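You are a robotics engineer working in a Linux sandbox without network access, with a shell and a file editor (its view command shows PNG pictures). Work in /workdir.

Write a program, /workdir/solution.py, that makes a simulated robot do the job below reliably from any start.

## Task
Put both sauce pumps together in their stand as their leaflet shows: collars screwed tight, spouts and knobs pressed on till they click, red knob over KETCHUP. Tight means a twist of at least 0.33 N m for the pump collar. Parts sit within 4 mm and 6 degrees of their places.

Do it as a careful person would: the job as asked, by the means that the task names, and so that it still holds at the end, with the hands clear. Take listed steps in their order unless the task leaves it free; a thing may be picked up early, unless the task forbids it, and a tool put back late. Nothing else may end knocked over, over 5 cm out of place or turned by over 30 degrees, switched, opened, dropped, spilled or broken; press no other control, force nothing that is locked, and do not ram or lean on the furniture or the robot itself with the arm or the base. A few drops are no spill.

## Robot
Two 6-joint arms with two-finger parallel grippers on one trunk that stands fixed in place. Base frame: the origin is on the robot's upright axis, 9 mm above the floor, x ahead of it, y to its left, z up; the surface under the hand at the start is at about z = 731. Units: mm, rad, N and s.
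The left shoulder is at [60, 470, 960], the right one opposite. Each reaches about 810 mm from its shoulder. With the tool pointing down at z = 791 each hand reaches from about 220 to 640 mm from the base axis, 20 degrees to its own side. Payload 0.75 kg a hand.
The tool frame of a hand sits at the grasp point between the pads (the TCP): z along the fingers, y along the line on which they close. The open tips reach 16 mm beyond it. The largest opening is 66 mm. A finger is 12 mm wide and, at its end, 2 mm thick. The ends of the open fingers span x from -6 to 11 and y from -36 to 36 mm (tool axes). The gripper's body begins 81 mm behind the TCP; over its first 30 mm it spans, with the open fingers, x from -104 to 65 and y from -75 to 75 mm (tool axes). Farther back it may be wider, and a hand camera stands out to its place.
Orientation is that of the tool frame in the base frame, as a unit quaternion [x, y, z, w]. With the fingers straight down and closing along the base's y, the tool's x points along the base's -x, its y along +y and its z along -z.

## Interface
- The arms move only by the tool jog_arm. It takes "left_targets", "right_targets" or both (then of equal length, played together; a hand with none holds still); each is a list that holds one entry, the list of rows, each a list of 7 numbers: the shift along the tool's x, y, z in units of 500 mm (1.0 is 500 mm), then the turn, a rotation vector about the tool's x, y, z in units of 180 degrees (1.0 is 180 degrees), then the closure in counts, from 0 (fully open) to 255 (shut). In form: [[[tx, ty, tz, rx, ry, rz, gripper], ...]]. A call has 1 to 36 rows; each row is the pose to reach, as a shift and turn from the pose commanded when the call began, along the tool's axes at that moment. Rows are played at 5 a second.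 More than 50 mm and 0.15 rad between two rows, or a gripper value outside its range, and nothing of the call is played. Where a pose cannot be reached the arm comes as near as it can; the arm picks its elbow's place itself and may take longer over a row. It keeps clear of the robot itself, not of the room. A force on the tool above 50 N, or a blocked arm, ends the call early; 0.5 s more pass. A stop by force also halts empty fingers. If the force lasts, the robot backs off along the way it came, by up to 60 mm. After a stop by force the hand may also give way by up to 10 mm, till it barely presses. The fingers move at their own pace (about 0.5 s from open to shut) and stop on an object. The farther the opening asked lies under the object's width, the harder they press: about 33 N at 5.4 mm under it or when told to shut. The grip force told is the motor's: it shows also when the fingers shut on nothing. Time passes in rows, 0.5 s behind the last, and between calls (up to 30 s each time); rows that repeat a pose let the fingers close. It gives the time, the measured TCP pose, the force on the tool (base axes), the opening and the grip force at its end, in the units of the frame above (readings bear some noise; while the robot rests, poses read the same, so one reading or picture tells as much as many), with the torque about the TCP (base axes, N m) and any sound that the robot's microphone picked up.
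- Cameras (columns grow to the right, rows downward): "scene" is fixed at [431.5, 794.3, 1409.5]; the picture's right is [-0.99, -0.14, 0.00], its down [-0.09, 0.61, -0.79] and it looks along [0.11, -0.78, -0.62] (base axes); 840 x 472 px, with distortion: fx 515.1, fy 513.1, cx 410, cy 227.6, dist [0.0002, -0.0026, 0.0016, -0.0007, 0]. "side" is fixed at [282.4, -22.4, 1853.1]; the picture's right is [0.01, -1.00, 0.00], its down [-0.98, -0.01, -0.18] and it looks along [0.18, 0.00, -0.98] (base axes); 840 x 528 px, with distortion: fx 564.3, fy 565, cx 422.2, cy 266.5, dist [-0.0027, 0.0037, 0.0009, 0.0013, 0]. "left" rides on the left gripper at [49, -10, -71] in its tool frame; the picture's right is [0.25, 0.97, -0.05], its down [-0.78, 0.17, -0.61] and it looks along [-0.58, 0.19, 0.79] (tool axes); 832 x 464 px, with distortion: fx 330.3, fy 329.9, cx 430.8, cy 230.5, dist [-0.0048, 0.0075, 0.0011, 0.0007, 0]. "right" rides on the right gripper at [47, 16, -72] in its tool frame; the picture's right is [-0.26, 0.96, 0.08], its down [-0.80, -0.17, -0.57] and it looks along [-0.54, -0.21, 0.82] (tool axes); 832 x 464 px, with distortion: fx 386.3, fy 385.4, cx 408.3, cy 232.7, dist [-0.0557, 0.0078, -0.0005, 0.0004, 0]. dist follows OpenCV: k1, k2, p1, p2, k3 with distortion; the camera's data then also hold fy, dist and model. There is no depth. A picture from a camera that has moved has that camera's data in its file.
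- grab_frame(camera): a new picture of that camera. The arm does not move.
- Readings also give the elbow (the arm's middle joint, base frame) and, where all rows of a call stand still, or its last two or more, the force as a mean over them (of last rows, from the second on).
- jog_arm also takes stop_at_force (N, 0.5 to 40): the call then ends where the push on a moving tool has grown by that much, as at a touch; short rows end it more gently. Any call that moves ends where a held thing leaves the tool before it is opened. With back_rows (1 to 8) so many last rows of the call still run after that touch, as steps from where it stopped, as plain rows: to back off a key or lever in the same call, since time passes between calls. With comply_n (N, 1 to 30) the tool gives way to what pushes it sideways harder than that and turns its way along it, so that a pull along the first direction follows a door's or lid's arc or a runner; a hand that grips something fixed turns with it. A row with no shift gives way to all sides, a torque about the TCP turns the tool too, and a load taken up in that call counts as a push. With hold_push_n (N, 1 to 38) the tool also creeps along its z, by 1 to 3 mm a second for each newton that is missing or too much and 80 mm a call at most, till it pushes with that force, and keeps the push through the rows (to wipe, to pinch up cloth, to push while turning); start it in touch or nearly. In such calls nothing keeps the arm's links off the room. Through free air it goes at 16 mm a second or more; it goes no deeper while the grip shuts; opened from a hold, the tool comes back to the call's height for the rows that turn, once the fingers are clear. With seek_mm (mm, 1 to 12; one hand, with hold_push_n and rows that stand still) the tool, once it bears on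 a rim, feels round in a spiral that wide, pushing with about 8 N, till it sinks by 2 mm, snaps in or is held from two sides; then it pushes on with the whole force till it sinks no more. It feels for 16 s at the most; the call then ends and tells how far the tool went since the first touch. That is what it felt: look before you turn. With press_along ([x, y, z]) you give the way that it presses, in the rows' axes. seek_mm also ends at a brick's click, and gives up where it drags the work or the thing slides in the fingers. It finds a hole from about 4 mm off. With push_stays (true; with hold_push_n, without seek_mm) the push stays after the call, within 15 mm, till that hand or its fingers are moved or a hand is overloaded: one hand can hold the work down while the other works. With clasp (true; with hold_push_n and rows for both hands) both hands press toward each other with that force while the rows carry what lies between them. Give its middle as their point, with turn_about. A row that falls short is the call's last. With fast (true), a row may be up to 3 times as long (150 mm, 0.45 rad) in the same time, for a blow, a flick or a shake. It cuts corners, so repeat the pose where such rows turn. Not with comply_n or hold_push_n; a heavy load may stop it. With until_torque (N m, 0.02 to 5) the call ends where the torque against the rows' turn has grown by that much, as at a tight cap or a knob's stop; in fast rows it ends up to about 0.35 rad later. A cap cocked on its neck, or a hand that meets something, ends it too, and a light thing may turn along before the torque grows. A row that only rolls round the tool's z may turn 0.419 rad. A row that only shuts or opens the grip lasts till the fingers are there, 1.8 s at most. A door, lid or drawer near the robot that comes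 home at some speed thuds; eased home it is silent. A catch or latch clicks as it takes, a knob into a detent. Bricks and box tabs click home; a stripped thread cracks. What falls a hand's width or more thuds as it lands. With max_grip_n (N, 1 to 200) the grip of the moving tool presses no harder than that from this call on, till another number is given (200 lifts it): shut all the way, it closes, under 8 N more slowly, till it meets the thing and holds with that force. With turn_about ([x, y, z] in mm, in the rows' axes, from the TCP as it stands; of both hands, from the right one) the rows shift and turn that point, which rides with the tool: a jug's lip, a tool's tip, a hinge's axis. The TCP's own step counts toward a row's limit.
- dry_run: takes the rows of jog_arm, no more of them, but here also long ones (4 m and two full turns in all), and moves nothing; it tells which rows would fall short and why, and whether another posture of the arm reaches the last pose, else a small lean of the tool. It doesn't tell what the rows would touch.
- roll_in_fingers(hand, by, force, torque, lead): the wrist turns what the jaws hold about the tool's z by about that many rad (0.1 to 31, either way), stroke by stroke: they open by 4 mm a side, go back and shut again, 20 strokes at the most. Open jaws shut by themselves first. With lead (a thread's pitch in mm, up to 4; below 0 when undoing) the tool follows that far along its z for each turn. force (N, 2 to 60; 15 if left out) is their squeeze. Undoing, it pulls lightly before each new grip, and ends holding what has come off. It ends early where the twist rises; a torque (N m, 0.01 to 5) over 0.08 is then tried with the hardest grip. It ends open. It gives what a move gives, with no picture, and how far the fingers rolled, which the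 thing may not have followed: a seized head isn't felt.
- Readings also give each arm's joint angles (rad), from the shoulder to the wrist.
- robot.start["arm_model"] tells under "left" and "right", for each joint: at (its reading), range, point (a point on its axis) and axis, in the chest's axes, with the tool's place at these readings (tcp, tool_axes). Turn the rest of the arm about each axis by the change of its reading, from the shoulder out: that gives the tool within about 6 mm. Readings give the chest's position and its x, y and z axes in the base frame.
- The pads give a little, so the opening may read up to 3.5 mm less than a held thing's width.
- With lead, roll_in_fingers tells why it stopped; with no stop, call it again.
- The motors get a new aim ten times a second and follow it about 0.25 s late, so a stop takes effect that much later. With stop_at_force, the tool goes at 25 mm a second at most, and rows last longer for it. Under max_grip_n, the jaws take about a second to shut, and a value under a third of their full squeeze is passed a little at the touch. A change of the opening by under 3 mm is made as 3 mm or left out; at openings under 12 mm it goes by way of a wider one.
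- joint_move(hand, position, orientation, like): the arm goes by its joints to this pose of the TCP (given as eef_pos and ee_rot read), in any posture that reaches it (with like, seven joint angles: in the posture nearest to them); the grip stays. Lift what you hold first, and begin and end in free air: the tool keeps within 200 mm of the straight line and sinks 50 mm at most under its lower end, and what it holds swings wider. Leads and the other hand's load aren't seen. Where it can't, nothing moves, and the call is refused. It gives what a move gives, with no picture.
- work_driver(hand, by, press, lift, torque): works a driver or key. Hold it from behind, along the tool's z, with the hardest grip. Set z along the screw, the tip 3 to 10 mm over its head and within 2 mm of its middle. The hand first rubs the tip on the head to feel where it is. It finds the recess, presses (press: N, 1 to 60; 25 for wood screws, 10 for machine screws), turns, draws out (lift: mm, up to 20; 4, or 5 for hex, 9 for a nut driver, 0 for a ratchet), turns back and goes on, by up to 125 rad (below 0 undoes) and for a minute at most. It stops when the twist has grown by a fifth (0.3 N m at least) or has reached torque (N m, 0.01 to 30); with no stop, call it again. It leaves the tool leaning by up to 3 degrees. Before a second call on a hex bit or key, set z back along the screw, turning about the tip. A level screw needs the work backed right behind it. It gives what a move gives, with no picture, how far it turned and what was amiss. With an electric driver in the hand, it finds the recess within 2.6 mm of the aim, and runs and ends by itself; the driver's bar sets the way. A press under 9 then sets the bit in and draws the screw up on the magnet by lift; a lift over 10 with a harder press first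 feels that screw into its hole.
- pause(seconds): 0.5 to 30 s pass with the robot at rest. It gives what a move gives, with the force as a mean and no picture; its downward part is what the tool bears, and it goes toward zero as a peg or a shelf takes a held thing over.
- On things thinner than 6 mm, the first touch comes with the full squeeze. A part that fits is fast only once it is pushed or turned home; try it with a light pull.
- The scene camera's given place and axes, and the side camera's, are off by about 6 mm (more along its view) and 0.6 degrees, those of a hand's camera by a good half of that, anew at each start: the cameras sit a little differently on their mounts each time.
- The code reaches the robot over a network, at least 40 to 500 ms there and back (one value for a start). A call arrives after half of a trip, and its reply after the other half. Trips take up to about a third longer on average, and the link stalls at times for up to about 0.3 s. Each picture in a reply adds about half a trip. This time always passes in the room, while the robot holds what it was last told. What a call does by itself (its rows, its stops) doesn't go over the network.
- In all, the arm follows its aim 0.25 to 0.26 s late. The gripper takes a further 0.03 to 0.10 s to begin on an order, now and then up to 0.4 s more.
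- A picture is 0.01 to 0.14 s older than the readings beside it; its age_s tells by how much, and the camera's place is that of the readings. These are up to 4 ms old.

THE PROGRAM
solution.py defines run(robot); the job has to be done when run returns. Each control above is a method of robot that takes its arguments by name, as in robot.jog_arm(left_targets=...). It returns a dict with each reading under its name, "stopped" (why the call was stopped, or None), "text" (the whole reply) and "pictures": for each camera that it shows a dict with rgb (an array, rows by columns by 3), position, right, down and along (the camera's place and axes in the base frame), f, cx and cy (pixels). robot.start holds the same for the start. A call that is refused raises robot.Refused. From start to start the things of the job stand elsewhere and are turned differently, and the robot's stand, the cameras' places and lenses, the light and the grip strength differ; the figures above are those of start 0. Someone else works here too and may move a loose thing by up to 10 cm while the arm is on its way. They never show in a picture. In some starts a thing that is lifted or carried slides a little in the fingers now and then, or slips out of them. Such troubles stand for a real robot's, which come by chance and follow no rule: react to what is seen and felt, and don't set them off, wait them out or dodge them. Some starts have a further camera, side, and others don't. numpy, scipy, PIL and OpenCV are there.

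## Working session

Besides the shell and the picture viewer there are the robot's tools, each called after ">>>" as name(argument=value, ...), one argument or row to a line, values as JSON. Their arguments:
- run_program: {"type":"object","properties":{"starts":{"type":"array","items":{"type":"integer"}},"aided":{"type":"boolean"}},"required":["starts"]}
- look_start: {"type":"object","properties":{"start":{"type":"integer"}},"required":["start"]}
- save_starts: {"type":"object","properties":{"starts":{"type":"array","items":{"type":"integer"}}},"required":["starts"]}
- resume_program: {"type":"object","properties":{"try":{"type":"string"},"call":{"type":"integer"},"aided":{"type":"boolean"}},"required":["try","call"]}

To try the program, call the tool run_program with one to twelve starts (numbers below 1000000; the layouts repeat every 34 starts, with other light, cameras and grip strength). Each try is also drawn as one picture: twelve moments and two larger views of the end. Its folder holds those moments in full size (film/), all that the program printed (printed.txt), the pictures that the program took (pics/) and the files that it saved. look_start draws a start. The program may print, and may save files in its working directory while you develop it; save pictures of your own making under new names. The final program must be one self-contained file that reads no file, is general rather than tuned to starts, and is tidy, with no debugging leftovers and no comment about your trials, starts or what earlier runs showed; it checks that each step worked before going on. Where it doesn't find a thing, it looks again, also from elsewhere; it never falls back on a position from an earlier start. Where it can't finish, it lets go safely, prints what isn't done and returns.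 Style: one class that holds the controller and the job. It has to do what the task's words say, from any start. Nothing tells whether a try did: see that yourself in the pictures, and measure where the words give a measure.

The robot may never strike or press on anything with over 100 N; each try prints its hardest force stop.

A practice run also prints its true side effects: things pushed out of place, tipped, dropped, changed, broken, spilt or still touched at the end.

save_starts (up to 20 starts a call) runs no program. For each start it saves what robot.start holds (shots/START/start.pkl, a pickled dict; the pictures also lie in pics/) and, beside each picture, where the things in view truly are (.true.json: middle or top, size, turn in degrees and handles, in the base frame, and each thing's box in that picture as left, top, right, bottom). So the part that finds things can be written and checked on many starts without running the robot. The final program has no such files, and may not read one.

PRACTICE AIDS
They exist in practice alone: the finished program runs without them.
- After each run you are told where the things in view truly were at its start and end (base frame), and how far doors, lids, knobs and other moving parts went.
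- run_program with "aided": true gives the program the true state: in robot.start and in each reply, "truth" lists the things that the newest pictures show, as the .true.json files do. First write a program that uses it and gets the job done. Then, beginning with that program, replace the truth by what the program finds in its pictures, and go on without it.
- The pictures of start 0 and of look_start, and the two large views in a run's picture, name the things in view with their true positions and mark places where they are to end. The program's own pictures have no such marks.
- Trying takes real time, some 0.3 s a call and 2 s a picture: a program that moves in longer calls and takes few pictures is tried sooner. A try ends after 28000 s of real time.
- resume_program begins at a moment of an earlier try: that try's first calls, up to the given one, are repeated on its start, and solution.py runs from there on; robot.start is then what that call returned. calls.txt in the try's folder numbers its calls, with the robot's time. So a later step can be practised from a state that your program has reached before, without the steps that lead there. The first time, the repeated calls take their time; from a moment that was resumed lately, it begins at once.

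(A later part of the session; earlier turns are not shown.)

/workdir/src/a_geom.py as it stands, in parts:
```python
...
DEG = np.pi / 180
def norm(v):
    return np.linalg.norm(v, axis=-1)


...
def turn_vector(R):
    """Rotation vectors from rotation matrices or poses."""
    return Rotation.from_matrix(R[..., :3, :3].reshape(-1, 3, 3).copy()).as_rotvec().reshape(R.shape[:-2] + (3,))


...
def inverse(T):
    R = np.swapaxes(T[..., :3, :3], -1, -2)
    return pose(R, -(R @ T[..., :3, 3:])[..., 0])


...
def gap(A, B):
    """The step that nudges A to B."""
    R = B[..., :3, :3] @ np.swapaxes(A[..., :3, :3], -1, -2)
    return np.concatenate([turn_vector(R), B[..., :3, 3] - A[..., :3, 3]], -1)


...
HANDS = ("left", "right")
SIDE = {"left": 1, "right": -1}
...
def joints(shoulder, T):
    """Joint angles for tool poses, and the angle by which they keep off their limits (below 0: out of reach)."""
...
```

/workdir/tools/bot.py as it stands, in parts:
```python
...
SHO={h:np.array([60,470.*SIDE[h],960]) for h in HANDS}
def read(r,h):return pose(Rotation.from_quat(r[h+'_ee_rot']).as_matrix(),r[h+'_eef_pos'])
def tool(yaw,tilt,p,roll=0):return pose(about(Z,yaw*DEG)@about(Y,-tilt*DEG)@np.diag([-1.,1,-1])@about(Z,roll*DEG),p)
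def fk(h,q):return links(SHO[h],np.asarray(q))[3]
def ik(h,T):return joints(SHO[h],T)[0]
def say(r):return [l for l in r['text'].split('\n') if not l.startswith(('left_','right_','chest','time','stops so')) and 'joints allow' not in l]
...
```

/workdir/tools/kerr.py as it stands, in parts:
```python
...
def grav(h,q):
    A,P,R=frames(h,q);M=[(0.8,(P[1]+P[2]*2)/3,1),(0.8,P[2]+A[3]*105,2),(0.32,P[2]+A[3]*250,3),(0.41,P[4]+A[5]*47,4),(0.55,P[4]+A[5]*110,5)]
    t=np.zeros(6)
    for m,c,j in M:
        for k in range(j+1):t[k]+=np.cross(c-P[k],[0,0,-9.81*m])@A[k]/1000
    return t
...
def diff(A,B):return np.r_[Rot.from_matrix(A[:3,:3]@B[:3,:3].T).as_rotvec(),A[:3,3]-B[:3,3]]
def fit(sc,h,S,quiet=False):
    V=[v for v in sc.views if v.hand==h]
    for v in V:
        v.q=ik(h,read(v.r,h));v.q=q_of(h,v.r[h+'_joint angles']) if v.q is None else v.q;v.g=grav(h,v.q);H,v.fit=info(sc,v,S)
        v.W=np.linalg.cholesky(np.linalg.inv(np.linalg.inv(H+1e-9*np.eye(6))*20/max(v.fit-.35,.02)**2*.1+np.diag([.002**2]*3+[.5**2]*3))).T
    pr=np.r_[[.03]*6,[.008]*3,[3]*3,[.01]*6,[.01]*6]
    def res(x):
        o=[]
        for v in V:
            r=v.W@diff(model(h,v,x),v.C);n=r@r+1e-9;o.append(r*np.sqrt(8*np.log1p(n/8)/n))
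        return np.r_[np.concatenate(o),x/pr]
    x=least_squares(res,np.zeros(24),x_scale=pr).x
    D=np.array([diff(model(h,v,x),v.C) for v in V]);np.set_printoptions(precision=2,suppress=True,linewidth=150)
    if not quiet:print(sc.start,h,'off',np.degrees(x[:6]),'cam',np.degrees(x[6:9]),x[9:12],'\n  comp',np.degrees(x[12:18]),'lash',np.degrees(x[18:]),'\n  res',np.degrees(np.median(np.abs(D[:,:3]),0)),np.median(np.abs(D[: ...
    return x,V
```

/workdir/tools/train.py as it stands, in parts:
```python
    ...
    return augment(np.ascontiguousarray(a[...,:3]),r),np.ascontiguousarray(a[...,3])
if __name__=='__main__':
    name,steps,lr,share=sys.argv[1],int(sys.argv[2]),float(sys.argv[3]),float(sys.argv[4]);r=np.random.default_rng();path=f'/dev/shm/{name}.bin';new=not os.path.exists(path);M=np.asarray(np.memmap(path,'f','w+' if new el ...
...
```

```bash
cd /workdir; cat > /tmp/k.py <<'E'
import sys;sys.path[:0]=['/workdir/tools','/workdir/src']
from bot import *
import kerr
def jac(h,q):
    T=fk(h,q);return (gap(T,fk(h,q+1e-6*np.eye(6)))/1e-6).T
A=[];B=[];G=[]
for run,n in(('011',99),('012',16)):
    try:log,tr=pickle.load(open(f'/workdir/runs/{run}_start6/log.pkl','rb'))
    except Exception as e:print(e);continue
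    for h,qc,q,r in tr[:n]:
        if r['stopped']:continue
        tau=jac(h,q).T@np.r_[r[h+'_moment'],np.array(r[h+'_contact_force'])/1000]
        A.append(q-qc);B.append(tau);G.append(kerr.grav(h,q));print(h,np.degrees(q-qc),tau,G[-1],np.degrees(q))
A=np.array(A);B=np.array(B)
for j in range(6):print(j,np.polyfit(A[:,j],B[:,j],1))
E
python /tmp/k.py
```

```text
[Errno 2] No such file or directory: '/workdir/runs/011_start6/log.pkl'
right [-0.02  0.35  0.2   0.54 -0.32 -0.25] [ 0.06 -0.17 -1.7   0.08 -0.92  0.09] [ 0.    4.51  4.31 -0.01 -0.   -0.  ] [ 13.55  -9.89 113.18   0.54  76.94  13.32]
left [-0.09 -0.3  -0.49 -0.17  0.45 -0.56] [-0.03 -1.49 -1.28 -0.12 -0.44 -0.12] [ 0.   10.3   4.85 -0.02  0.55 -0.  ] [-42.46  32.67  71.58   3.18  30.48  -5.15]
left [ 0.03  0.55 -0.1  -0.2   0.11  0.09] [-0.23  0.3  -0.97  0.03 -0.62  0.04] [ 0.   10.35  4.82 -0.02  0.55  0.  ] [-42.34  33.52  71.97   3.16  30.14  -4.5 ]
left [ 0.11  0.5  -0.14 -0.54  0.53  0.35] [-0.48  0.4   0.22 -0.05  0.13  0.03] [ 0.   10.34  4.82 -0.02  0.54 -0.  ] [-42.27  33.47  71.93   2.82  30.56  -4.24]
left [-0.2   1.03 -0.55  0.93  0.17 -1.08] [-0.07  0.53 -1.99 -0.04 -1.35 -0.03] [ 0.    9.04  4.33 -0.    0.38 -0.  ] [-59.24  25.6   91.61   0.06  33.44   0.48]
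left [-0.24 -0.33 -0.71  1.36  0.55 -1.48] [ 0.21 -1.64 -1.31  0.01 -0.4  -0.02] [0.   9.44 3.78 0.   0.4  0.  ] [-59.28  34.81  95.42  -0.13  19.3    0.76]
left [-0.22 -0.4  -0.82  1.48  0.73 -1.59] [-0.03 -0.9  -0.81 -0.08 -0.23 -0.06] [0.   9.51 3.7  0.   0.4  0.  ] [-59.26  36.51  95.36  -0.17  17.66   0.82]
left [-0.2  -0.42 -0.63  1.35  0.42 -1.47] [ 0.15 -1.68 -1.33 -0.02 -0.42 -0.04] [0.   9.52 3.67 0.   0.4  0.  ] [-59.24  37.    95.53  -0.35  16.84   0.99]
left [-0.23 -0.43 -0.71  1.59  0.66 -1.7 ] [-0.35 -1.01 -0.59 -0.09 -0.11 -0.05] [ 0.    9.55  3.64  0.    0.4  -0.  ] [-59.27  37.51  95.44  -0.16  16.58   0.81]
left [-0.22 -0.38 -0.67  1.62  0.57 -1.74] [-0.42 -1.11 -0.65 -0.11 -0.11 -0.07] [ 0.    9.57  3.61  0.    0.4  -0.  ] [-59.26  38.09  95.45  -0.18  15.99   0.83]
left [-0.22 -0.34 -0.57  1.38  0.54 -1.43] [-0.25 -0.43  0.15 -0.09  0.19 -0.06] [0.   9.58 3.58 0.   0.4  0.  ] [-59.26  38.66  95.51  -0.48  15.47   1.2 ]
left [-0.2  -0.32 -0.53  1.38  0.48 -1.41] [ 0.67 -0.72 -0.04  0.01  0.11 -0.05] [0.   9.6  3.55 0.   0.4  0.  ] [-59.24  39.21  95.5   -0.54  14.92   1.28]
left [-0.18 -0.4  -0.48  1.38  0.51 -1.39] [ 0.05 -1.56 -0.3  -0.07  0.1  -0.07] [0.   9.62 3.52 0.   0.4  0.  ] [-59.22  39.68  95.5   -0.61  14.47   1.37]
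left [-0.18 -0.92 -0.44  1.46  0.98 -1.48] [-0.38 -3.64  0.48 -0.06  0.77 -0.02] [0.   9.62 3.52 0.   0.4  0.  ] [-59.22  39.7   95.47  -0.6   14.47   1.35]
left [-0.17 -1.43 -0.42  1.5   1.47 -1.52] [-0.58 -7.5   0.6  -0.06  1.33 -0.  ] [ 0.    9.62  3.52  0.    0.4  -0.  ] [-59.21  39.74  95.42  -0.63  14.48   1.39]
left [-0.19 -1.99 -0.25  1.78  1.74 -1.74] [-0.59 -8.79  1.44 -0.07  1.93 -0.02] [0.   9.62 3.52 0.   0.4  0.  ] [-59.23  39.73  95.49  -0.43  14.29   1.25]
0 [-33.93  -0.23]
1 [189.11  -0.76]
2 [16.58 -0.37]
3 [-1.04 -0.03]
4 [87.36 -0.92]
5 [2.31 0.02]
```

```bash
cd /workdir
python -c "import mujoco" ; python - <<'E'
import pickle
s=pickle.load(open('/workdir/shots/6/start.pkl','rb'))
for h in('left','right'):print([(j['range']) for j in s['arm_model'][h]['joints']] if 'joints' in s['arm_model'][h] else s['arm_model'][h])
E
cat > solution.py <<'E'
import sys;sys.path.insert(0,'/workdir/tools')
from bot import *
def run(robot):
    rg=np.random.default_rng(1);cmd={};tr=[];M=np.array([-1,1,1,-1,1,-1])
    for h in HANDS:
        T=tool(0,20,[450,400*SIDE[h],1000]);r=robot.joint_move(hand=h,position=T[:3,3].tolist(),orientation=Rotation.from_matrix(T[:3,:3]).as_quat().tolist());cmd[h]=ik(h,T);print(say(r),gap(T,read(r,h))*[57,57,57,1,1,1])
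    tr.append((dict(cmd),{k:v for k,v in r.items() if k not in('truth','pictures')}))
    def go(q,hold=1):
        a=cmd['left']
        for n in range(1,99):
            Q=a+(q-a)*np.linspace(0,1,n+1)[:,None];Ts=fk('left',Q);d=gap(Ts[:-1],Ts[1:])
            if norm(d[:,3:]).max()<40 and norm(d[:,:3]).max()<.14:break
        Q=np.r_[Q[1:],[q]*hold];kw={}
        for h in HANDS:
            m=M if h=='right' else 1;D=inverse(fk(h,cmd[h]))@fk(h,Q*m);kw[h+'_targets']=[np.c_[D[:,:3,3]/500,turn_vector(D)/np.pi,np.zeros(len(D))].tolist()];cmd[h]=q*m
        r=robot.jog_arm(**kw);tr.append((dict(cmd),{k:v for k,v in r.items() if k not in('truth','pictures')}))
        if say(r):print(say(r))
    for k in range(10):
        while True:
            T=tool(rg.uniform(-50,10),rg.uniform(0,75),[rg.uniform(330,640),rg.uniform(170,450),rg.uniform(950,1010)],rg.uniform(-30,30));q,m=joints(SHO['left'],T)
            if abs(q[3])>1.6:q=q+[0,0,0,-np.pi*np.sign(q[3]),-2*q[4],-np.pi*np.sign(q[5])]
            if m>.1:break
        go(q,2)
        for j in range(2):
            s=rg.choice([-1,1],6) if j==0 else -s;q=q+s*DEG*np.array([1.5,2.5,1.5,3,2,3]);go(q)
            for i in range(3):q=q+s*DEG*rg.choice([.05,.1,.2,.4],6);go(q)
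    pickle.dump(tr,open('log.pkl','wb'))
E
tail -n 3 /tmp/train11.log; ls data | wc -l
```

```text
{'at': [0.91351, 0.3358, 0.0, 1.15506, 0.00157, 1.6736, 0.90687], 'range': [[-3.05433, 3.05433], [-1.81514, 1.22173], [0.0, 0.0], [0.03491, 3.10669], [-3.05433, 3.05433], [-1.8326, 2.19911], [-3.05433, 3.05433]], 'point': [[60.0, 470.0, -48.0], [60.0, 470.0, 0.0], [60.0, 470.0, 0.0], [154.7, 347.3, 263.6], [276.6, 189.4, 279.6], [337.5, 110.5, 287.6], [335.9, 112.3, 182.9]], 'axis': [[0.0, 0.0, -1.0], [0.7916, 0.611, 0.0], [0.0, 0.0, 0.0], [0.7916, 0.611, 0.0], [-0.6091, 0.7891, -0.08], [0.7917, 0.6109, -0.0016], [0.0151, -0.0169, 0.9997]], 'slides': [False, False, False, False, False, False, False], 'tcp': [334.5, 113.9, 87.9], 'tool_axes': [[-0.9999, 0.0058, 0.0144], [0.006, 0.9998, 0.0169], [-0.0143, 0.0169, -0.9998]]}
{'at': [0.88052, 0.1494, 0.0, 1.42384, 0.00209, 1.58738, 0.88383], 'range': [[-3.05433, 3.05433], [-1.81514, 1.22173], [0.0, 0.0], [0.03491, 3.10669], [-3.05433, 3.05433], [-1.8326, 2.19911], [-3.05433, 3.05433]], 'point': [[60.0, -470.0, -48.1], [60.0, -470.0, 0.0], [60.0, -470.0, 0.0], [125.9, -390.2, 287.8], [253.3, -235.9, 287.3], [317.0, -158.8, 287.0], [315.5, -160.3, 182.3]], 'axis': [[0.0, 0.0, 1.0], [-0.771, 0.6368, 0.0], [0.0, 0.0, 0.0], [-0.771, 0.6368, 0.0], [0.6368, 0.771, -0.0025], [-0.771, 0.6368, 0.002], [-0.0138, -0.0135, -0.9998]], 'slides': [False, False, False, False, False, False, False], 'tcp': [314.3, -161.5, 87.3], 'tool_axes': [[-0.9999, 0.0043, 0.0129], [0.0041, 0.9999, -0.0135], [-0.013, -0.0135, -0.9998]]}
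12
```

>>> run_program(
  starts=[6,3,1],
  aided=true,
)

```text
start 6: the program ran to its end; ended at 129 s after 92 calls; force stops 0; side effects: none; picture: runs/013_start6/film.png
truly, at the start (base frame, mm): drip pan middle [424.0, 214.0, 766.0], turned 90.0 degrees; drip grate middle [436.0, -268.0, 767.0], turned 77.0 degrees; pump barrel middle [545.0, 140.0, 806.0], turned 100.0 degrees; valve ball middle [410.0, 27.0, 767.0], turned 162.0 degrees; pump spring middle [559.0, 247.0, 784.0], turned -17.0 degrees; pump plunger middle [544.0, 204.0, 795.0], turned 65.0 degrees; sauce jar middle [631.0, 181.0, 805.0], turned 167.0 degrees; pump lid middle [638.0, 308.0, 772.0], turned -97.0 degrees; pump barrel middle [550.0, -204.0, 806.0], turned 112.0 degrees; valve ball middle [468.0, -417.0, 767.0], turned 115.0 degrees; pump spring middle [518.0, -342.0, 784.0], turned 156.0 degrees; pump plunger middle [563.0, -291.0, 795.0], turned 161.0 degrees; sauce jar middle [636.0, -216.0, 805.0], turned -3.0 degrees; pump lid middle [644.0, -376.0, 772.0], turned 83.0 degrees; pump collar middle [484.0, 149.0, 772.0], turned -149.0 degrees; pump spout middle [520.0, 336.0, 787.0], turned -89.0 degrees
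truly, at the end (base frame, mm): drip pan middle [424.0, 214.0, 766.0], turned 90.0 degrees; drip grate middle [436.0, -268.0, 767.0], turned 77.0 degrees; pump barrel middle [545.0, 140.0, 806.0], turned 100.0 degrees; valve ball middle [410.0, 27.0, 767.0], turned 162.0 degrees; pump spring middle [559.0, 247.0, 784.0], turned -17.0 degrees; pump plunger middle [544.0, 204.0, 795.0], turned 65.0 degrees; sauce jar middle [631.0, 181.0, 805.0], turned 167.0 degrees; pump lid middle [638.0, 308.0, 772.0], turned -97.0 degrees; pump barrel middle [550.0, -204.0, 806.0], turned 112.0 degrees; valve ball middle [468.0, -417.0, 767.0], turned 115.0 degrees; pump spring middle [518.0, -342.0, 784.0], turned 156.0 degrees; pump plunger middle [563.0, -291.0, 795.0], turned 161.0 degrees; sauce jar middle [636.0, -216.0, 805.0], turned -3.0 degrees; pump lid middle [644.0, -376.0, 772.0], turned 83.0 degrees; pump collar middle [484.0, 149.0, 772.0], turned -149.0 degrees; pump spout middle [520.0, 336.0, 787.0], turned -89.0 degrees
[] [ 0.05  1.46  0.36 -0.6  -1.6  -9.8 ]
[] [ 0.04  1.8  -0.22 -0.9   1.5  -9.8 ]

start 3: the program ran to its end; ended at 111 s after 92 calls; force stops 0; side effects: none; picture: runs/013_start3/film.png
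truly, at the start (base frame, mm): drip pan middle [487.0, 221.0, 753.0], turned 92.0 degrees; drip grate middle [499.0, -254.0, 754.0], turned 92.0 degrees; pump barrel middle [606.0, 141.0, 791.0], turned 146.0 degrees; valve ball middle [473.0, 346.0, 754.0], turned 27.0 degrees; pump spring middle [588.0, 275.0, 769.0], turned 140.0 degrees; pump plunger middle [414.0, 30.0, 744.0], turned -94.0 degrees; sauce jar middle [685.0, 145.0, 789.0], turned 180.0 degrees; pump lid middle [690.0, 274.0, 758.0], turned 75.0 degrees; pump barrel middle [617.0, -187.0, 791.0], turned 112.0 degrees; valve ball middle [544.0, -402.0, 754.0], turned 24.0 degrees; pump spring middle [576.0, -317.0, 769.0], turned 90.0 degrees; pump plunger middle [606.0, -268.0, 780.0], turned -9.0 degrees; sauce jar middle [700.0, -201.0, 789.0], turned 85.0 degrees; pump lid middle [710.0, -319.0, 758.0], turned 12.0 degrees; pump collar middle [548.0, 136.0, 758.0], turned -10.0 degrees; pump spout middle [597.0, 342.0, 753.0], turned 164.0 degrees
truly, at the end (base frame, mm): drip pan middle [487.0, 221.0, 753.0], turned 92.0 degrees; drip grate middle [499.0, -254.0, 754.0], turned 92.0 degrees; pump barrel middle [606.0, 141.0, 791.0], turned 146.0 degrees; valve ball middle [473.0, 346.0, 754.0], turned 27.0 degrees; pump spring middle [588.0, 275.0, 769.0], turned 140.0 degrees; pump plunger middle [414.0, 30.0, 744.0], turned -94.0 degrees; sauce jar middle [685.0, 145.0, 789.0], turned 180.0 degrees; pump lid middle [690.0, 274.0, 758.0], turned 75.0 degrees; pump barrel middle [617.0, -187.0, 791.0], turned 112.0 degrees; valve ball middle [544.0, -402.0, 754.0], turned 24.0 degrees; pump spring middle [576.0, -317.0, 769.0], turned 90.0 degrees; pump plunger middle [606.0, -268.0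, 780.0], turned -9.0 degrees; sauce jar middle [700.0, -201.0, 789.0], turned 85.0 degrees; pump lid middle [710.0, -319.0, 758.0], turned 12.0 degrees; pump collar middle [548.0, 136.0, 758.0], turned -10.0 degrees; pump spout middle [597.0, 342.0, 753.0], turned 164.0 degrees
[] [ 0.09  1.58  0.13 -0.5  -1.4  -9.7 ]
[] [-0.03  1.58 -0.47 -0.2   1.9  -9.7 ]

start 1: the program ran to its end; ended at 144 s after 92 calls; force stops 0; side effects: none; picture: runs/013_start1/film.png
truly, at the start (base frame, mm): drip pan middle [426.0, 138.0, 765.0], turned -110.0 degrees; drip grate middle [450.0, -305.0, 766.0], turned 89.0 degrees; pump barrel middle [525.0, 214.0, 804.0], turned -126.0 degrees; valve ball middle [538.0, 289.0, 766.0], turned -65.0 degrees; pump spring middle [504.0, 297.0, 782.0], turned -37.0 degrees; pump plunger middle [446.0, -10.0, 793.0], turned -144.0 degrees; sauce jar middle [669.0, 130.0, 802.0], turned -78.0 degrees; pump lid middle [672.0, 336.0, 770.0], turned 158.0 degrees; pump barrel middle [437.0, -101.0, 804.0], turned -172.0 degrees; valve ball middle [566.0, -261.0, 766.0], turned 109.0 degrees; pump spring middle [570.0, -436.0, 782.0], turned -150.0 degrees; pump plunger middle [434.0, -164.0, 793.0], turned 129.0 degrees; sauce jar middle [657.0, -243.0, 802.0], turned -22.0 degrees; pump lid middle [642.0, -369.0, 770.0], turned -28.0 degrees; pump collar middle [544.0, 144.0, 771.0], turned -114.0 degrees; pump spout middle [446.0, 327.0, 760.0], turned 18.0 degrees
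truly, at the end (base frame, mm): drip pan middle [426.0, 138.0, 765.0], turned -110.0 degrees; drip grate middle [450.0, -305.0, 766.0], turned 89.0 degrees; pump barrel middle [525.0, 214.0, 804.0], turned -126.0 degrees; valve ball middle [538.0, 289.0, 766.0], turned -65.0 degrees; pump spring middle [504.0, 297.0, 782.0], turned -37.0 degrees; pump plunger middle [446.0, -10.0, 793.0], turned -144.0 degrees; sauce jar middle [669.0, 130.0, 802.0], turned -78.0 degrees; pump lid middle [672.0, 336.0, 770.0], turned 158.0 degrees; pump barrel middle [437.0, -101.0, 804.0], turned -172.0 degrees; valve ball middle [566.0, -261.0, 766.0], turned 109.0 degrees; pump spring middle [570.0, -436.0, 782.0], turned -150.0 degrees; pump plunger middle [434.0, -164.0, 793.0], turned 129.0 degrees; sauce jar middle [657.0, -243.0, 802.0], turned -22.0 degrees; pump lid middle [642.0, -369.0, 770.0], turned -28.0 degrees; pump collar middle [544.0, 144.0, 771.0], turned -114.0 degrees; pump spout middle [446.0, 327.0, 760.0], turned 18.0 degrees
[] [ 0.24  1.58 -0.07  0.5   0.8  -9.5 ]
[] [-0.18  1.46 -0.26 -1.    1.1  -9.6 ]
```

```bash
cd /workdir; cat > /tmp/l.py <<'E'
import sys;sys.path[:0]=['/workdir/tools','/workdir/src']
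from bot import *
import kerr
def meas(r,h):
    a=np.array(r[h+'_joint angles']);S=SIDE[h];q=np.array([-S*a[0],a[1],a[3],-S*a[4],a[5],-S*a[6]]);q0=q.copy()
    for _ in range(3):
        T=fk(h,q);J=(gap(T,fk(h,q+1e-6*np.eye(6)))/1e-6).T;w=1/np.array([.0007]*3+[.05]*3)
        q=q+np.linalg.lstsq(np.r_[J*w[:,None],np.eye(6)/.0015],np.r_[gap(T,read(r,h))*w,(q0-q)/.0015],rcond=None)[0]
    return q,q0
if __name__=='__main__':
  for st in(6,):
    tr=pickle.load(open(f'/workdir/runs/013_start{st}/log.pkl','rb'))
    for h in ('left',):
        for k in range(1,46):
            c,r=tr[k];q,q0=meas(r,h);d=np.degrees(c[h]-tr[k-1][0][h]);e=np.degrees(q-c[h])
            print(' | '.join(f'{a:6.2f} {b:5.2f}' for a,b in zip(d,e)),kerr.grav(h,q)[1:5] if k%9==1 else '',np.degrees(q[3:5]).round() if k%9==1 else '')
        print(np.degrees(np.std([np.subtract(*meas(r,h)) for c,r in tr],0)),np.degrees(np.mean([np.subtract(*meas(r,h)) for c,r in tr],0)))
E
python /tmp/l.py
```

```text
 23.94 -0.22 | -17.85  0.41 |  52.68  0.03 |  44.96  0.32 | -95.38  0.48 | -21.93  0.16 [2.11 3.49 0.24 0.63] [ 50. -39.]
 -1.50  0.43 |   2.50  0.03 |  -1.50  0.84 |  -3.00  0.68 |   2.00  0.15 |   3.00 -0.59  
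 -0.05  0.38 |   0.05  0.08 |  -0.40  0.77 |  -0.40  0.78 |   0.40  0.16 |   0.20 -0.56  
 -0.40  0.09 |   0.10 -0.04 |  -0.10  0.79 |  -0.40  0.29 |   0.05  0.80 |   0.10 -0.49  
 -0.05  0.12 |   0.10  0.05 |  -0.40  0.91 |  -0.05  0.53 |   0.10  0.42 |   0.10 -0.42  
  1.50  0.00 |  -2.50  0.83 |   1.50 -0.20 |   3.00  0.83 |  -2.00  0.22 |  -3.00 -0.34  
  0.40 -0.07 |  -0.05  0.57 |   0.20 -0.18 |   0.10  0.84 |  -0.05  0.26 |  -0.40 -0.18  
  0.05 -0.11 |  -0.10  0.58 |   0.10 -0.14 |   0.10  0.38 |  -0.05  0.32 |  -0.40  0.10  
  0.20 -0.31 |  -0.40  0.48 |   0.05 -0.12 |   0.20  0.72 |  -0.10  0.59 |  -0.20 -0.55  
-25.71  0.08 |  66.51  0.05 | -118.90  2.07 | -53.58  0.13 | 121.55 -0.51 |  63.95 -0.19 [11.05  4.56  0.05  0.13] [-4. 82.]
 -1.50  0.09 |   2.50  0.50 |  -1.50  1.21 |   3.00 -0.18 |   2.00 -0.10 |   3.00 -0.27  
 -0.10  0.18 |   0.05  0.45 |  -0.20  1.43 |   0.20 -0.15 |   0.40 -0.53 |   0.10 -0.30  
 -0.10  0.27 |   0.05  0.53 |  -0.10  1.25 |   0.20 -0.10 |   0.40 -0.23 |   0.40 -0.33  
 -0.05  0.29 |   0.20  0.69 |  -0.40  0.79 |   0.10 -0.07 |   0.10  0.15 |   0.40 -0.42  
  1.50 -0.15 |  -2.50  2.28 |   1.50 -0.11 |  -3.00  0.20 |  -2.00  0.40 |  -3.00  0.47  
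  0.20 -0.33 |  -0.20  2.18 |   0.20  0.15 |  -0.20  0.26 |  -0.40  0.14 |  -0.40  0.47  
  0.05 -0.21 |  -0.05  2.21 |   0.20  0.05 |  -0.40  0.19 |  -0.05  0.14 |  -0.20  0.39  
  0.40 -0.17 |  -0.40  2.40 |   0.40 -0.01 |  -0.05  0.15 |  -0.20  0.29 |  -0.40  0.11  
  8.47 -0.01 |  -8.79  1.94 |   6.95  0.37 |   0.81 -0.03 |   8.10 -0.24 |   4.68 -0.36 [10.34  4.47  0.05  0.04] [-3. 91.]
  1.50 -0.34 |  -2.50  2.26 |   1.50 -0.28 |  -3.00  0.47 |   2.00  0.23 |   3.00 -0.41  
  0.10 -0.36 |  -0.20  2.23 |   0.10 -0.25 |  -0.40  0.35 |   0.40  0.17 |   0.10 -0.59  
  0.10 -0.17 |  -0.05  1.84 |   0.20  0.37 |  -0.20  0.05 |   0.40 -0.18 |   0.40 -0.22  
  0.40 -0.25 |  -0.40  1.96 |   0.40  0.17 |  -0.05  0.21 |   0.05 -0.04 |   0.10 -0.13  
 -1.50  0.09 |   2.50  0.61 |  -1.50  1.00 |   3.00  0.19 |  -2.00  0.16 |  -3.00  0.38  
 -0.10  0.19 |   0.40  0.70 |  -0.40  0.71 |   0.10  0.02 |  -0.20  0.27 |  -0.20  0.43  
 -0.40  0.33 |   0.05  0.95 |  -0.10  0.24 |   0.20 -0.14 |  -0.10  0.65 |  -0.40  0.44  
 -0.40  0.19 |   0.40  0.56 |  -0.10  0.40 |   0.40 -0.04 |  -0.05  0.08 |  -0.20  0.25  
 13.99 -0.57 | -50.32  0.68 |  98.92  0.08 |  91.00 -0.13 | -127.17  0.74 | -71.74  0.40 [3.28 3.68 0.33 0.33] [ 88. -35.]
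 -1.50  0.32 |  -2.50  0.75 |  -1.50  1.04 |  -3.00  0.35 |   2.00  0.02 |  -3.00  0.14  
 -0.05  0.35 |  -0.20  0.94 |  -0.20  0.94 |  -0.05  0.11 |   0.20 -0.25 |  -0.10  0.04  
 -0.20  0.53 |  -0.05  0.97 |  -0.20  0.83 |  -0.10  0.59 |   0.20 -0.44 |  -0.10 -0.09  
 -0.20  0.10 |  -0.05  0.65 |  -0.10  0.91 |  -0.20  0.62 |   0.40  0.36 |  -0.10 -0.01  
  1.50 -0.08 |   2.50  0.14 |   1.50  0.17 |   3.00 -0.14 |  -2.00 -0.08 |   3.00  0.02  
  0.05 -0.12 |   0.20  0.23 |   0.20  0.21 |   0.20  0.02 |  -0.05 -0.05 |   0.10  0.16  
  0.40 -0.10 |   0.40  0.43 |   0.10  0.12 |   0.20 -0.00 |  -0.05 -0.22 |   0.40 -0.07  
  0.10 -0.16 |   0.10  0.30 |   0.40  0.07 |   0.20  0.22 |  -0.40  0.09 |   0.05  0.22  
-53.97  0.15 |  26.55  0.34 | -53.57  1.08 | -71.31 -0.10 |  99.28 -0.23 |  -5.25  0.44 [ 7.49  4.34 -0.19  0.1 ] [17. 63.]
 -1.50  0.22 |   2.50  0.36 |   1.50  0.16 |  -3.00  0.15 |  -2.00 -0.09 |  -3.00  0.20  
 -0.05  0.26 |   0.10  0.45 |   0.10  0.19 |  -0.20 -0.02 |  -0.20  0.07 |  -0.10  0.19  
 -0.05  0.17 |   0.20  0.42 |   0.10  0.28 |  -0.40  0.05 |  -0.20 -0.01 |  -0.20  0.30  
 -0.20  0.21 |   0.10  0.45 |   0.10  0.13 |  -0.10  0.10 |  -0.20  0.21 |  -0.10  0.27  
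  1.50 -0.11 |  -2.50  1.70 |  -1.50  0.81 |   3.00 -0.33 |   2.00 -0.11 |   3.00 -0.10  
  0.05 -0.19 |  -0.05  1.72 |  -0.05  0.76 |   0.05 -0.33 |   0.10 -0.01 |   0.10 -0.10  
  0.05 -0.13 |  -0.10  1.66 |  -0.20  0.55 |   0.10 -0.41 |   0.40  0.33 |   0.20 -0.04  
  0.05 -0.17 |  -0.40  1.82 |  -0.40  0.67 |   0.40 -0.32 |   0.05  0.30 |   0.40 -0.31  
[0.04 0.05 0.05 0.05 0.05 0.04] [-0.   -0.06  0.07 -0.01 -0.01 -0.03]
```

```bash
cd /workdir; cat > /tmp/l2.py <<'E'
import sys;sys.path[:0]=['/tmp']
from l import *
for st in(6,3,1):
    tr=pickle.load(open(f'/workdir/runs/013_start{st}/log.pkl','rb'));EE={}
    for h in HANDS:
        E=np.array([gap(fk(h,c[h]),read(r,h))*[57.3,57.3,57.3,1,1,1] for c,r in tr[1:]]).reshape(10,9,6)[:,1:].reshape(20,4,6)
        D=E-E.mean(1,keepdims=True);print(st,h,D.std((0,1))*(4/3)**.5,np.abs(D).max((0,1)));EE[h]=D
        Q=np.array([np.degrees(meas(r,h)[0]-c[h]) for c,r in tr[1:]]).reshape(10,9,6)[:,1:].reshape(20,4,6);D=(Q-Q.mean(1,keepdims=True)).reshape(-1,6);print('   ',D.std(0)*(4/3)**.5)
        if st==6 and h=='left':print(np.corrcoef(D.T));print(E[:6].reshape(-1,6))
    print([np.corrcoef(EE['left'][...,k].ravel(),EE['right'][...,k].ravel())[0,1].round(2) for k in range(6)])
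E
python /tmp/l2.py
```

```text
6 left [0.2  0.15 0.14 0.37 0.57 0.62] [0.44 0.54 0.31 1.18 1.25 2.4 ]
    [0.1  0.1  0.15 0.29 0.2  0.26]
[[ 1.    0.27 -0.06 -0.15 -0.28  0.09]
 [ 0.27  1.   -0.61  0.03  0.22 -0.11]
 [-0.06 -0.61  1.    0.14 -0.56 -0.12]
 [-0.15  0.03  0.14  1.   -0.16 -0.79]
 [-0.28  0.22 -0.56 -0.16  1.    0.22]
 [ 0.09 -0.11 -0.12 -0.79  0.22  1.  ]]
[[ -0.19   1.17   0.22  -4.87   0.77  -6.43]
 [ -0.09   1.17   0.05  -4.59   0.44  -6.41]
 [ -0.01   1.48   0.48  -4.72   0.88  -7.23]
 [ -0.03   1.45   0.06  -5.35  -0.17  -7.65]
 [  0.19   0.99  -0.4    0.24  -0.69  -4.71]
 [  0.42   0.68  -0.47   0.09  -1.05  -3.55]
 [  0.38   0.65  -0.25   0.25  -0.46  -3.59]
 [  0.15   1.01  -0.35  -0.37  -1.56  -4.26]
 [  0.21   1.58   0.37  -3.66   1.3  -11.99]
 [  0.16   1.31   0.48  -2.64   2.12 -12.51]
 [  0.29   1.47   0.63  -2.8    3.25 -12.37]
 [  0.3    1.56   0.72  -2.57   3.54 -11.55]
 [  0.9    2.43  -0.63  -1.79  -0.49 -23.07]
 [  0.9    2.25  -0.77  -2.11  -2.04 -23.46]
 [  0.82   2.22  -0.58  -1.58  -1.2  -23.23]
 [  0.77   2.47  -0.28  -1.81  -0.85 -24.84]
 [  0.6    2.15   0.1    1.69  -1.55 -19.48]
 [  0.46   2.14   0.26   1.78  -2.2  -19.23]
 [  0.15   2.01   0.08   0.94  -1.45 -18.7 ]
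 [  0.33   2.05  -0.06   1.2   -1.58 -18.78]
 [  0.35   1.69  -0.28  -3.03   1.76 -11.13]
 [  0.17   1.56  -0.24  -2.44   2.01 -10.42]
 [  0.05   1.81  -0.16  -2.07   2.79 -10.28]
 [  0.05   0.97  -0.07  -0.94   1.69  -7.41]]
6 right [0.17 0.16 0.18 0.41 0.52 0.55] [0.39 0.42 0.55 0.9  1.28 1.12]
    [0.11 0.12 0.18 0.39 0.22 0.33]
[np.float64(-0.18), np.float64(0.24), np.float64(-0.3), np.float64(0.26), np.float64(-0.21), np.float64(0.25)]
3 left [0.18 0.18 0.16 0.49 0.59 0.66] [0.41 0.4  0.31 1.38 1.54 1.82]
    [0.1  0.09 0.14 0.31 0.19 0.25]
3 right [0.19 0.14 0.19 0.45 0.62 0.52] [0.41 0.38 0.5  1.06 1.44 1.34]
    [0.09 0.08 0.11 0.32 0.17 0.31]
[np.float64(-0.36), np.float64(0.14), np.float64(-0.44), np.float64(0.15), np.float64(-0.43), np.float64(0.3)]
1 left [0.15 0.15 0.14 0.55 0.73 0.68] [0.3  0.48 0.26 1.5  1.86 1.5 ]
    [0.12 0.11 0.15 0.28 0.19 0.27]
1 right [0.18 0.16 0.15 0.6  0.54 0.53] [0.44 0.39 0.31 1.26 1.48 1.34]
    [0.11 0.11 0.18 0.3  0.24 0.28]
[np.float64(-0.15), np.float64(0.14), np.float64(-0.34), np.float64(-0.06), np.float64(-0.15), np.float64(0.32)]
```

```bash
cd /workdir; cat > /tmp/l3.py <<'E'
import sys;sys.path[:0]=['/tmp']
from l import *
np.set_printoptions(precision=3)
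R={j:[] for j in range(6)}
for st in(6,3,1):
    tr=pickle.load(open(f'/workdir/runs/013_start{st}/log.pkl','rb'))
    for h in HANDS:
        q=np.array([meas(r,h)[0] for c,r in tr]);c=np.array([c[h] for c,r in tr]);f=lambda a:a.reshape(10,9,6)[:,1:].reshape(20,4,6).mean(1)
        e=f(np.degrees(q-c)[1:]);s=f(np.sign(np.diff(c,axis=0)));g=f(np.array([kerr.grav(h,x) for x in q[1:]]))
        for j in range(6):
            A=np.c_[1+0*e[:,j],-s[:,j],g[:,j],-s[:,j]*abs(g[:,j])][:,:2 if j in(0,5) else 4];x=np.linalg.lstsq(A,e[:,j],rcond=None)[0];R[j].append(np.r_[x,(A@x-e[:,j]).std(),(A@x-A[:,1::2]@x[1::2]).mean(),abs(A[:,1::2]@x[1::2]).mean()])
for j in R:print(j+1);print(np.array(R[j]))
E
python /tmp/l3.py
```

```text
1
[[ 0.054  0.21   0.08   0.054  0.21 ]
 [-0.011  0.239  0.101 -0.011  0.239]
 [ 0.006  0.285  0.09   0.006  0.285]
 [ 0.001  0.249  0.103  0.001  0.249]
 [-0.001  0.256  0.217 -0.001  0.256]
 [-0.024  0.228  0.154 -0.024  0.228]]
2
[[0.085 0.138 0.125 0.061 0.065 0.864 0.519]
 [0.135 0.149 0.119 0.061 0.114 0.878 0.531]
 [0.096 0.129 0.127 0.07  0.084 0.889 0.563]
 [0.082 0.165 0.123 0.056 0.082 0.849 0.517]
 [0.17  0.245 0.112 0.045 0.228 0.871 0.525]
 [0.149 0.184 0.127 0.054 0.184 0.944 0.52 ]]
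3
[[ 0.183  0.367  0.07   0.009  0.141  0.482  0.408]
 [ 0.577  0.33  -0.021  0.002  0.132  0.486  0.339]
 [ 0.018  0.208  0.104  0.043  0.145  0.466  0.391]
 [ 0.374  0.405  0.03  -0.006  0.097  0.501  0.378]
 [ 0.022  0.58   0.106 -0.061  0.298  0.478  0.316]
 [ 0.132  0.831  0.058 -0.105  0.351  0.382  0.379]]
4
[[-0.002  0.079  1.156  0.272  0.195  0.014  0.127]
 [ 0.069  0.063  1.044  0.58   0.259  0.054  0.163]
 [ 0.02   0.106  1.281  0.118  0.214  0.037  0.127]
 [ 0.122  0.107  1.756  0.439  0.266  0.097  0.183]
 [-0.081  0.022  1.408  0.459  0.227 -0.061  0.102]
 [ 0.123  0.046  1.589  0.523  0.326  0.1    0.137]]
5
[[ 0.006  0.107  0.596 -0.113  0.162  0.161  0.078]
 [ 0.057  0.088  0.441  0.049  0.129  0.171  0.1  ]
 [ 0.013  0.049  0.462  0.19   0.146  0.133  0.098]
 [ 0.057  0.074  0.35   0.084  0.103  0.148  0.096]
 [ 0.027  0.109  0.56   0.008  0.213  0.172  0.111]
 [ 0.174  0.041  0.007 -0.044  0.193  0.175  0.029]]
6
[[ 0.092  0.158  0.272  0.092  0.158]
 [-0.1    0.104  0.33  -0.1    0.104]
 [ 0.048  0.085  0.281  0.048  0.085]
 [-0.099  0.126  0.433 -0.099  0.126]
 [ 0.096  0.152  0.372  0.096  0.152]
 [-0.171  0.077  0.444 -0.171  0.077]]
```

```bash
cd /workdir; cat > /tmp/l4.py <<'E'
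import sys;sys.path[:0]=['/tmp']
from l import *
np.set_printoptions(precision=1)
def lag(h,q):
    g=kerr.grav(h,q);return np.radians([0,.1+.123*g[1],.11*g[2],1.2*g[3],.5*g[4],0]),np.radians([.24,.15+.06*abs(g[1]),.37,.12,.1,.12])
for st in(6,1):
    tr=pickle.load(open(f'/workdir/runs/013_start{st}/log.pkl','rb'));O=[]
    for h in HANDS:
        q=np.array([meas(r,h)[0] for c,r in tr]);c=np.array([c[h] for c,r in tr]);s=np.sign(np.diff(c,axis=0));ml=np.array([lag(h,x) for x in q[1:]])
        E=gap(fk(h,c[1:]+ml[:,0]-s*ml[:,1]),fk(h,q[1:]))*[57.3,57.3,57.3,1,1,1];O.append(E.reshape(10,9,6)[:,1:].reshape(20,4,6).mean(1))
    print(np.c_[O[0],O[1]])
E
python /tmp/l4.py
```

```text
[[-0.2  0.3  0.1 -0.7  0.  -0.8  0.2  0.3 -0.1 -0.6 -0.2 -1.2]
 [ 0.  -0.1 -0.2  0.5 -0.2  0.9  0.  -0.1 -0.1 -0.3 -0.5  0.1]
 [-0.   0.1  0.2 -0.6 -0.2 -0.5 -0.1  0.1 -0.2 -0.  -0.6  0.5]
 [ 0.  -0.1 -0.2  0.2  0.3  0.9  0.  -0.   0.3 -0.1  0.9  0.8]
 [ 0.   0.   0.2 -0.2 -0.2  0.8 -0.1 -0.1 -0.1 -0.8  0.5  0.5]
 [ 0.1 -0.  -0.3  0.3 -0.2  0.4  0.   0.   0.3 -0.4  0.1  0.7]
 [-0.3  0.1  0.1 -0.6  0.  -0.4  0.1  0.2 -0.1 -0.3  0.1  0.1]
 [-0.3  0.1 -0.1 -0.4 -0.3 -0.5  0.2  0.  -0.1 -0.2  0.9  0.5]
 [ 0.1 -0.1 -0.2  0.   0.2 -0.2 -0.1 -0.1  0.2 -0.3  0.2 -0.3]
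 [ 0.1  0.1  0.2  0.5  0.5  0.1 -0.   0.1 -0.   0.2 -0.7 -0.3]
 [-0.   0.  -0.1  0.5 -0.4  0.8  0.2  0.2 -0.   0.5  0.5 -0.9]
 [ 0.2  0.3  0.  -0.2  1.3 -1.2  0.1  0.   0.2 -0.5  0.2  0.2]
 [ 0.4  0.1 -0.1 -0.6  1.  -1.1 -0.3  0.1  0.1  0.2  0.2 -1.3]
 [-0.  -0.1 -0.1 -0.2 -0.1  0.4  0.1 -0.  -0.1 -0.8  0.4  0.1]
 [-0.  -0.1  0.   0.1 -0.2  0.4 -0.2 -0.1 -0.   0.2 -0.7 -1. ]
 [ 0.3  0.2 -0.2 -0.9  0.5 -0.5 -0.3  0.1  0.3 -0.6 -0.  -0.3]
 [ 0.   0.2 -0.1 -0.8  0.4 -0.8  0.1  0.1  0.  -0.3 -0.2 -0.3]
 [-0.1 -0.1  0.   0.4  0.8 -0.1  0.2 -0.1  0.   0.6  0.  -0.1]
 [ 0.3 -0.  -0.2  0.   1.  -0.7 -0.   0.2  0.1  0.3 -0.  -0.6]
 [-0.  -0.1 -0.1  0.2  0.4  0.  -0.3 -0.   0.2  0.4 -0.3 -0.3]]
[[-0.2  0.2  0.1 -0.1  1.1 -0.8  0.1  0.2 -0.1 -0.2  0.5 -1.2]
 [ 0.1 -0.1 -0.2  0.2 -0.6  0.  -0.  -0.2  0.1  0.5 -0.2  0.5]
 [ 0.  -0.2  0.   0.9 -1.3  1.2 -0.  -0.1 -0.3  0.6  0.   0.8]
 [-0.  -0.1 -0.2  0.6 -0.3 -0.6 -0.1  0.1  0.3 -1.7  0.2  0.3]
 [-0.1  0.  -0.1 -1.9 -0.1 -0.4  0.1  0.  -0.1  1.3  1.5  1.4]
 [-0.  -0.  -0.2 -0.1 -0.5  1.1 -0.1  0.   0.3  1.  -0.3 -0. ]
 [-0.1  0.3  0.2 -0.1 -1.5  0.6  0.1  0.2 -0.1 -0.6 -1.   0. ]
 [-0.1 -0.2  0.1  0.2 -1.6  2.1  0.2 -0.1 -0.   0.7 -0.1  0.4]
 [ 0.1 -0.  -0.2  0.1 -0.6 -1.  -0.1 -0.1  0.3 -0.  -0.6  0.5]
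 [ 0.3  0.1 -0.1 -0.6  1.2 -0.7 -0.3  0.1 -0.1  0.2 -1.  -0.3]
 [-0.1  0.2  0.1  0.3  0.5  0.1  0.1  0.1  0.  -0.1  0.4 -1.1]
 [ 0.1  0.1 -0.2 -1.3 -0.3 -1.1 -0.1  0.2  0.2 -0.5 -0.  -1. ]
 [ 0.3  0.2 -0.2  0.8  0.9 -2.2 -0.3  0.3  0.1  1.8 -2.  -1.2]
 [-0.2  0.  -0.2 -2.  -1.7  0.6  0.2  0.2 -0.1  0.1 -0.  -0.7]
 [ 0.1  0.1  0.   0.   1.2  1.3 -0.  -0.2 -0.   1.6  0.4  0.2]
 [-0.1  0.1 -0.1  0.1  0.6  1.  -0.   0.2  0.1 -0.6  1.1 -0.3]
 [-0.2  0.2  0.2 -0.7  1.1 -1.2  0.2  0.3  0.1 -1.1  0.  -1.5]
 [-0.1  0.3 -0.   0.3 -0.  -2.4  0.1 -0.   0.1  0.1  0.4  0.8]
 [ 0.3  0.2 -0.   1.1 -0.3 -0.5 -0.1  0.1  0.3 -1.1  0.6 -0.9]
 [ 0.1 -0.2 -0.2  0.1 -0.5  1.2 -0.2 -0.   0.2 -0.   0.5  1.1]]
```

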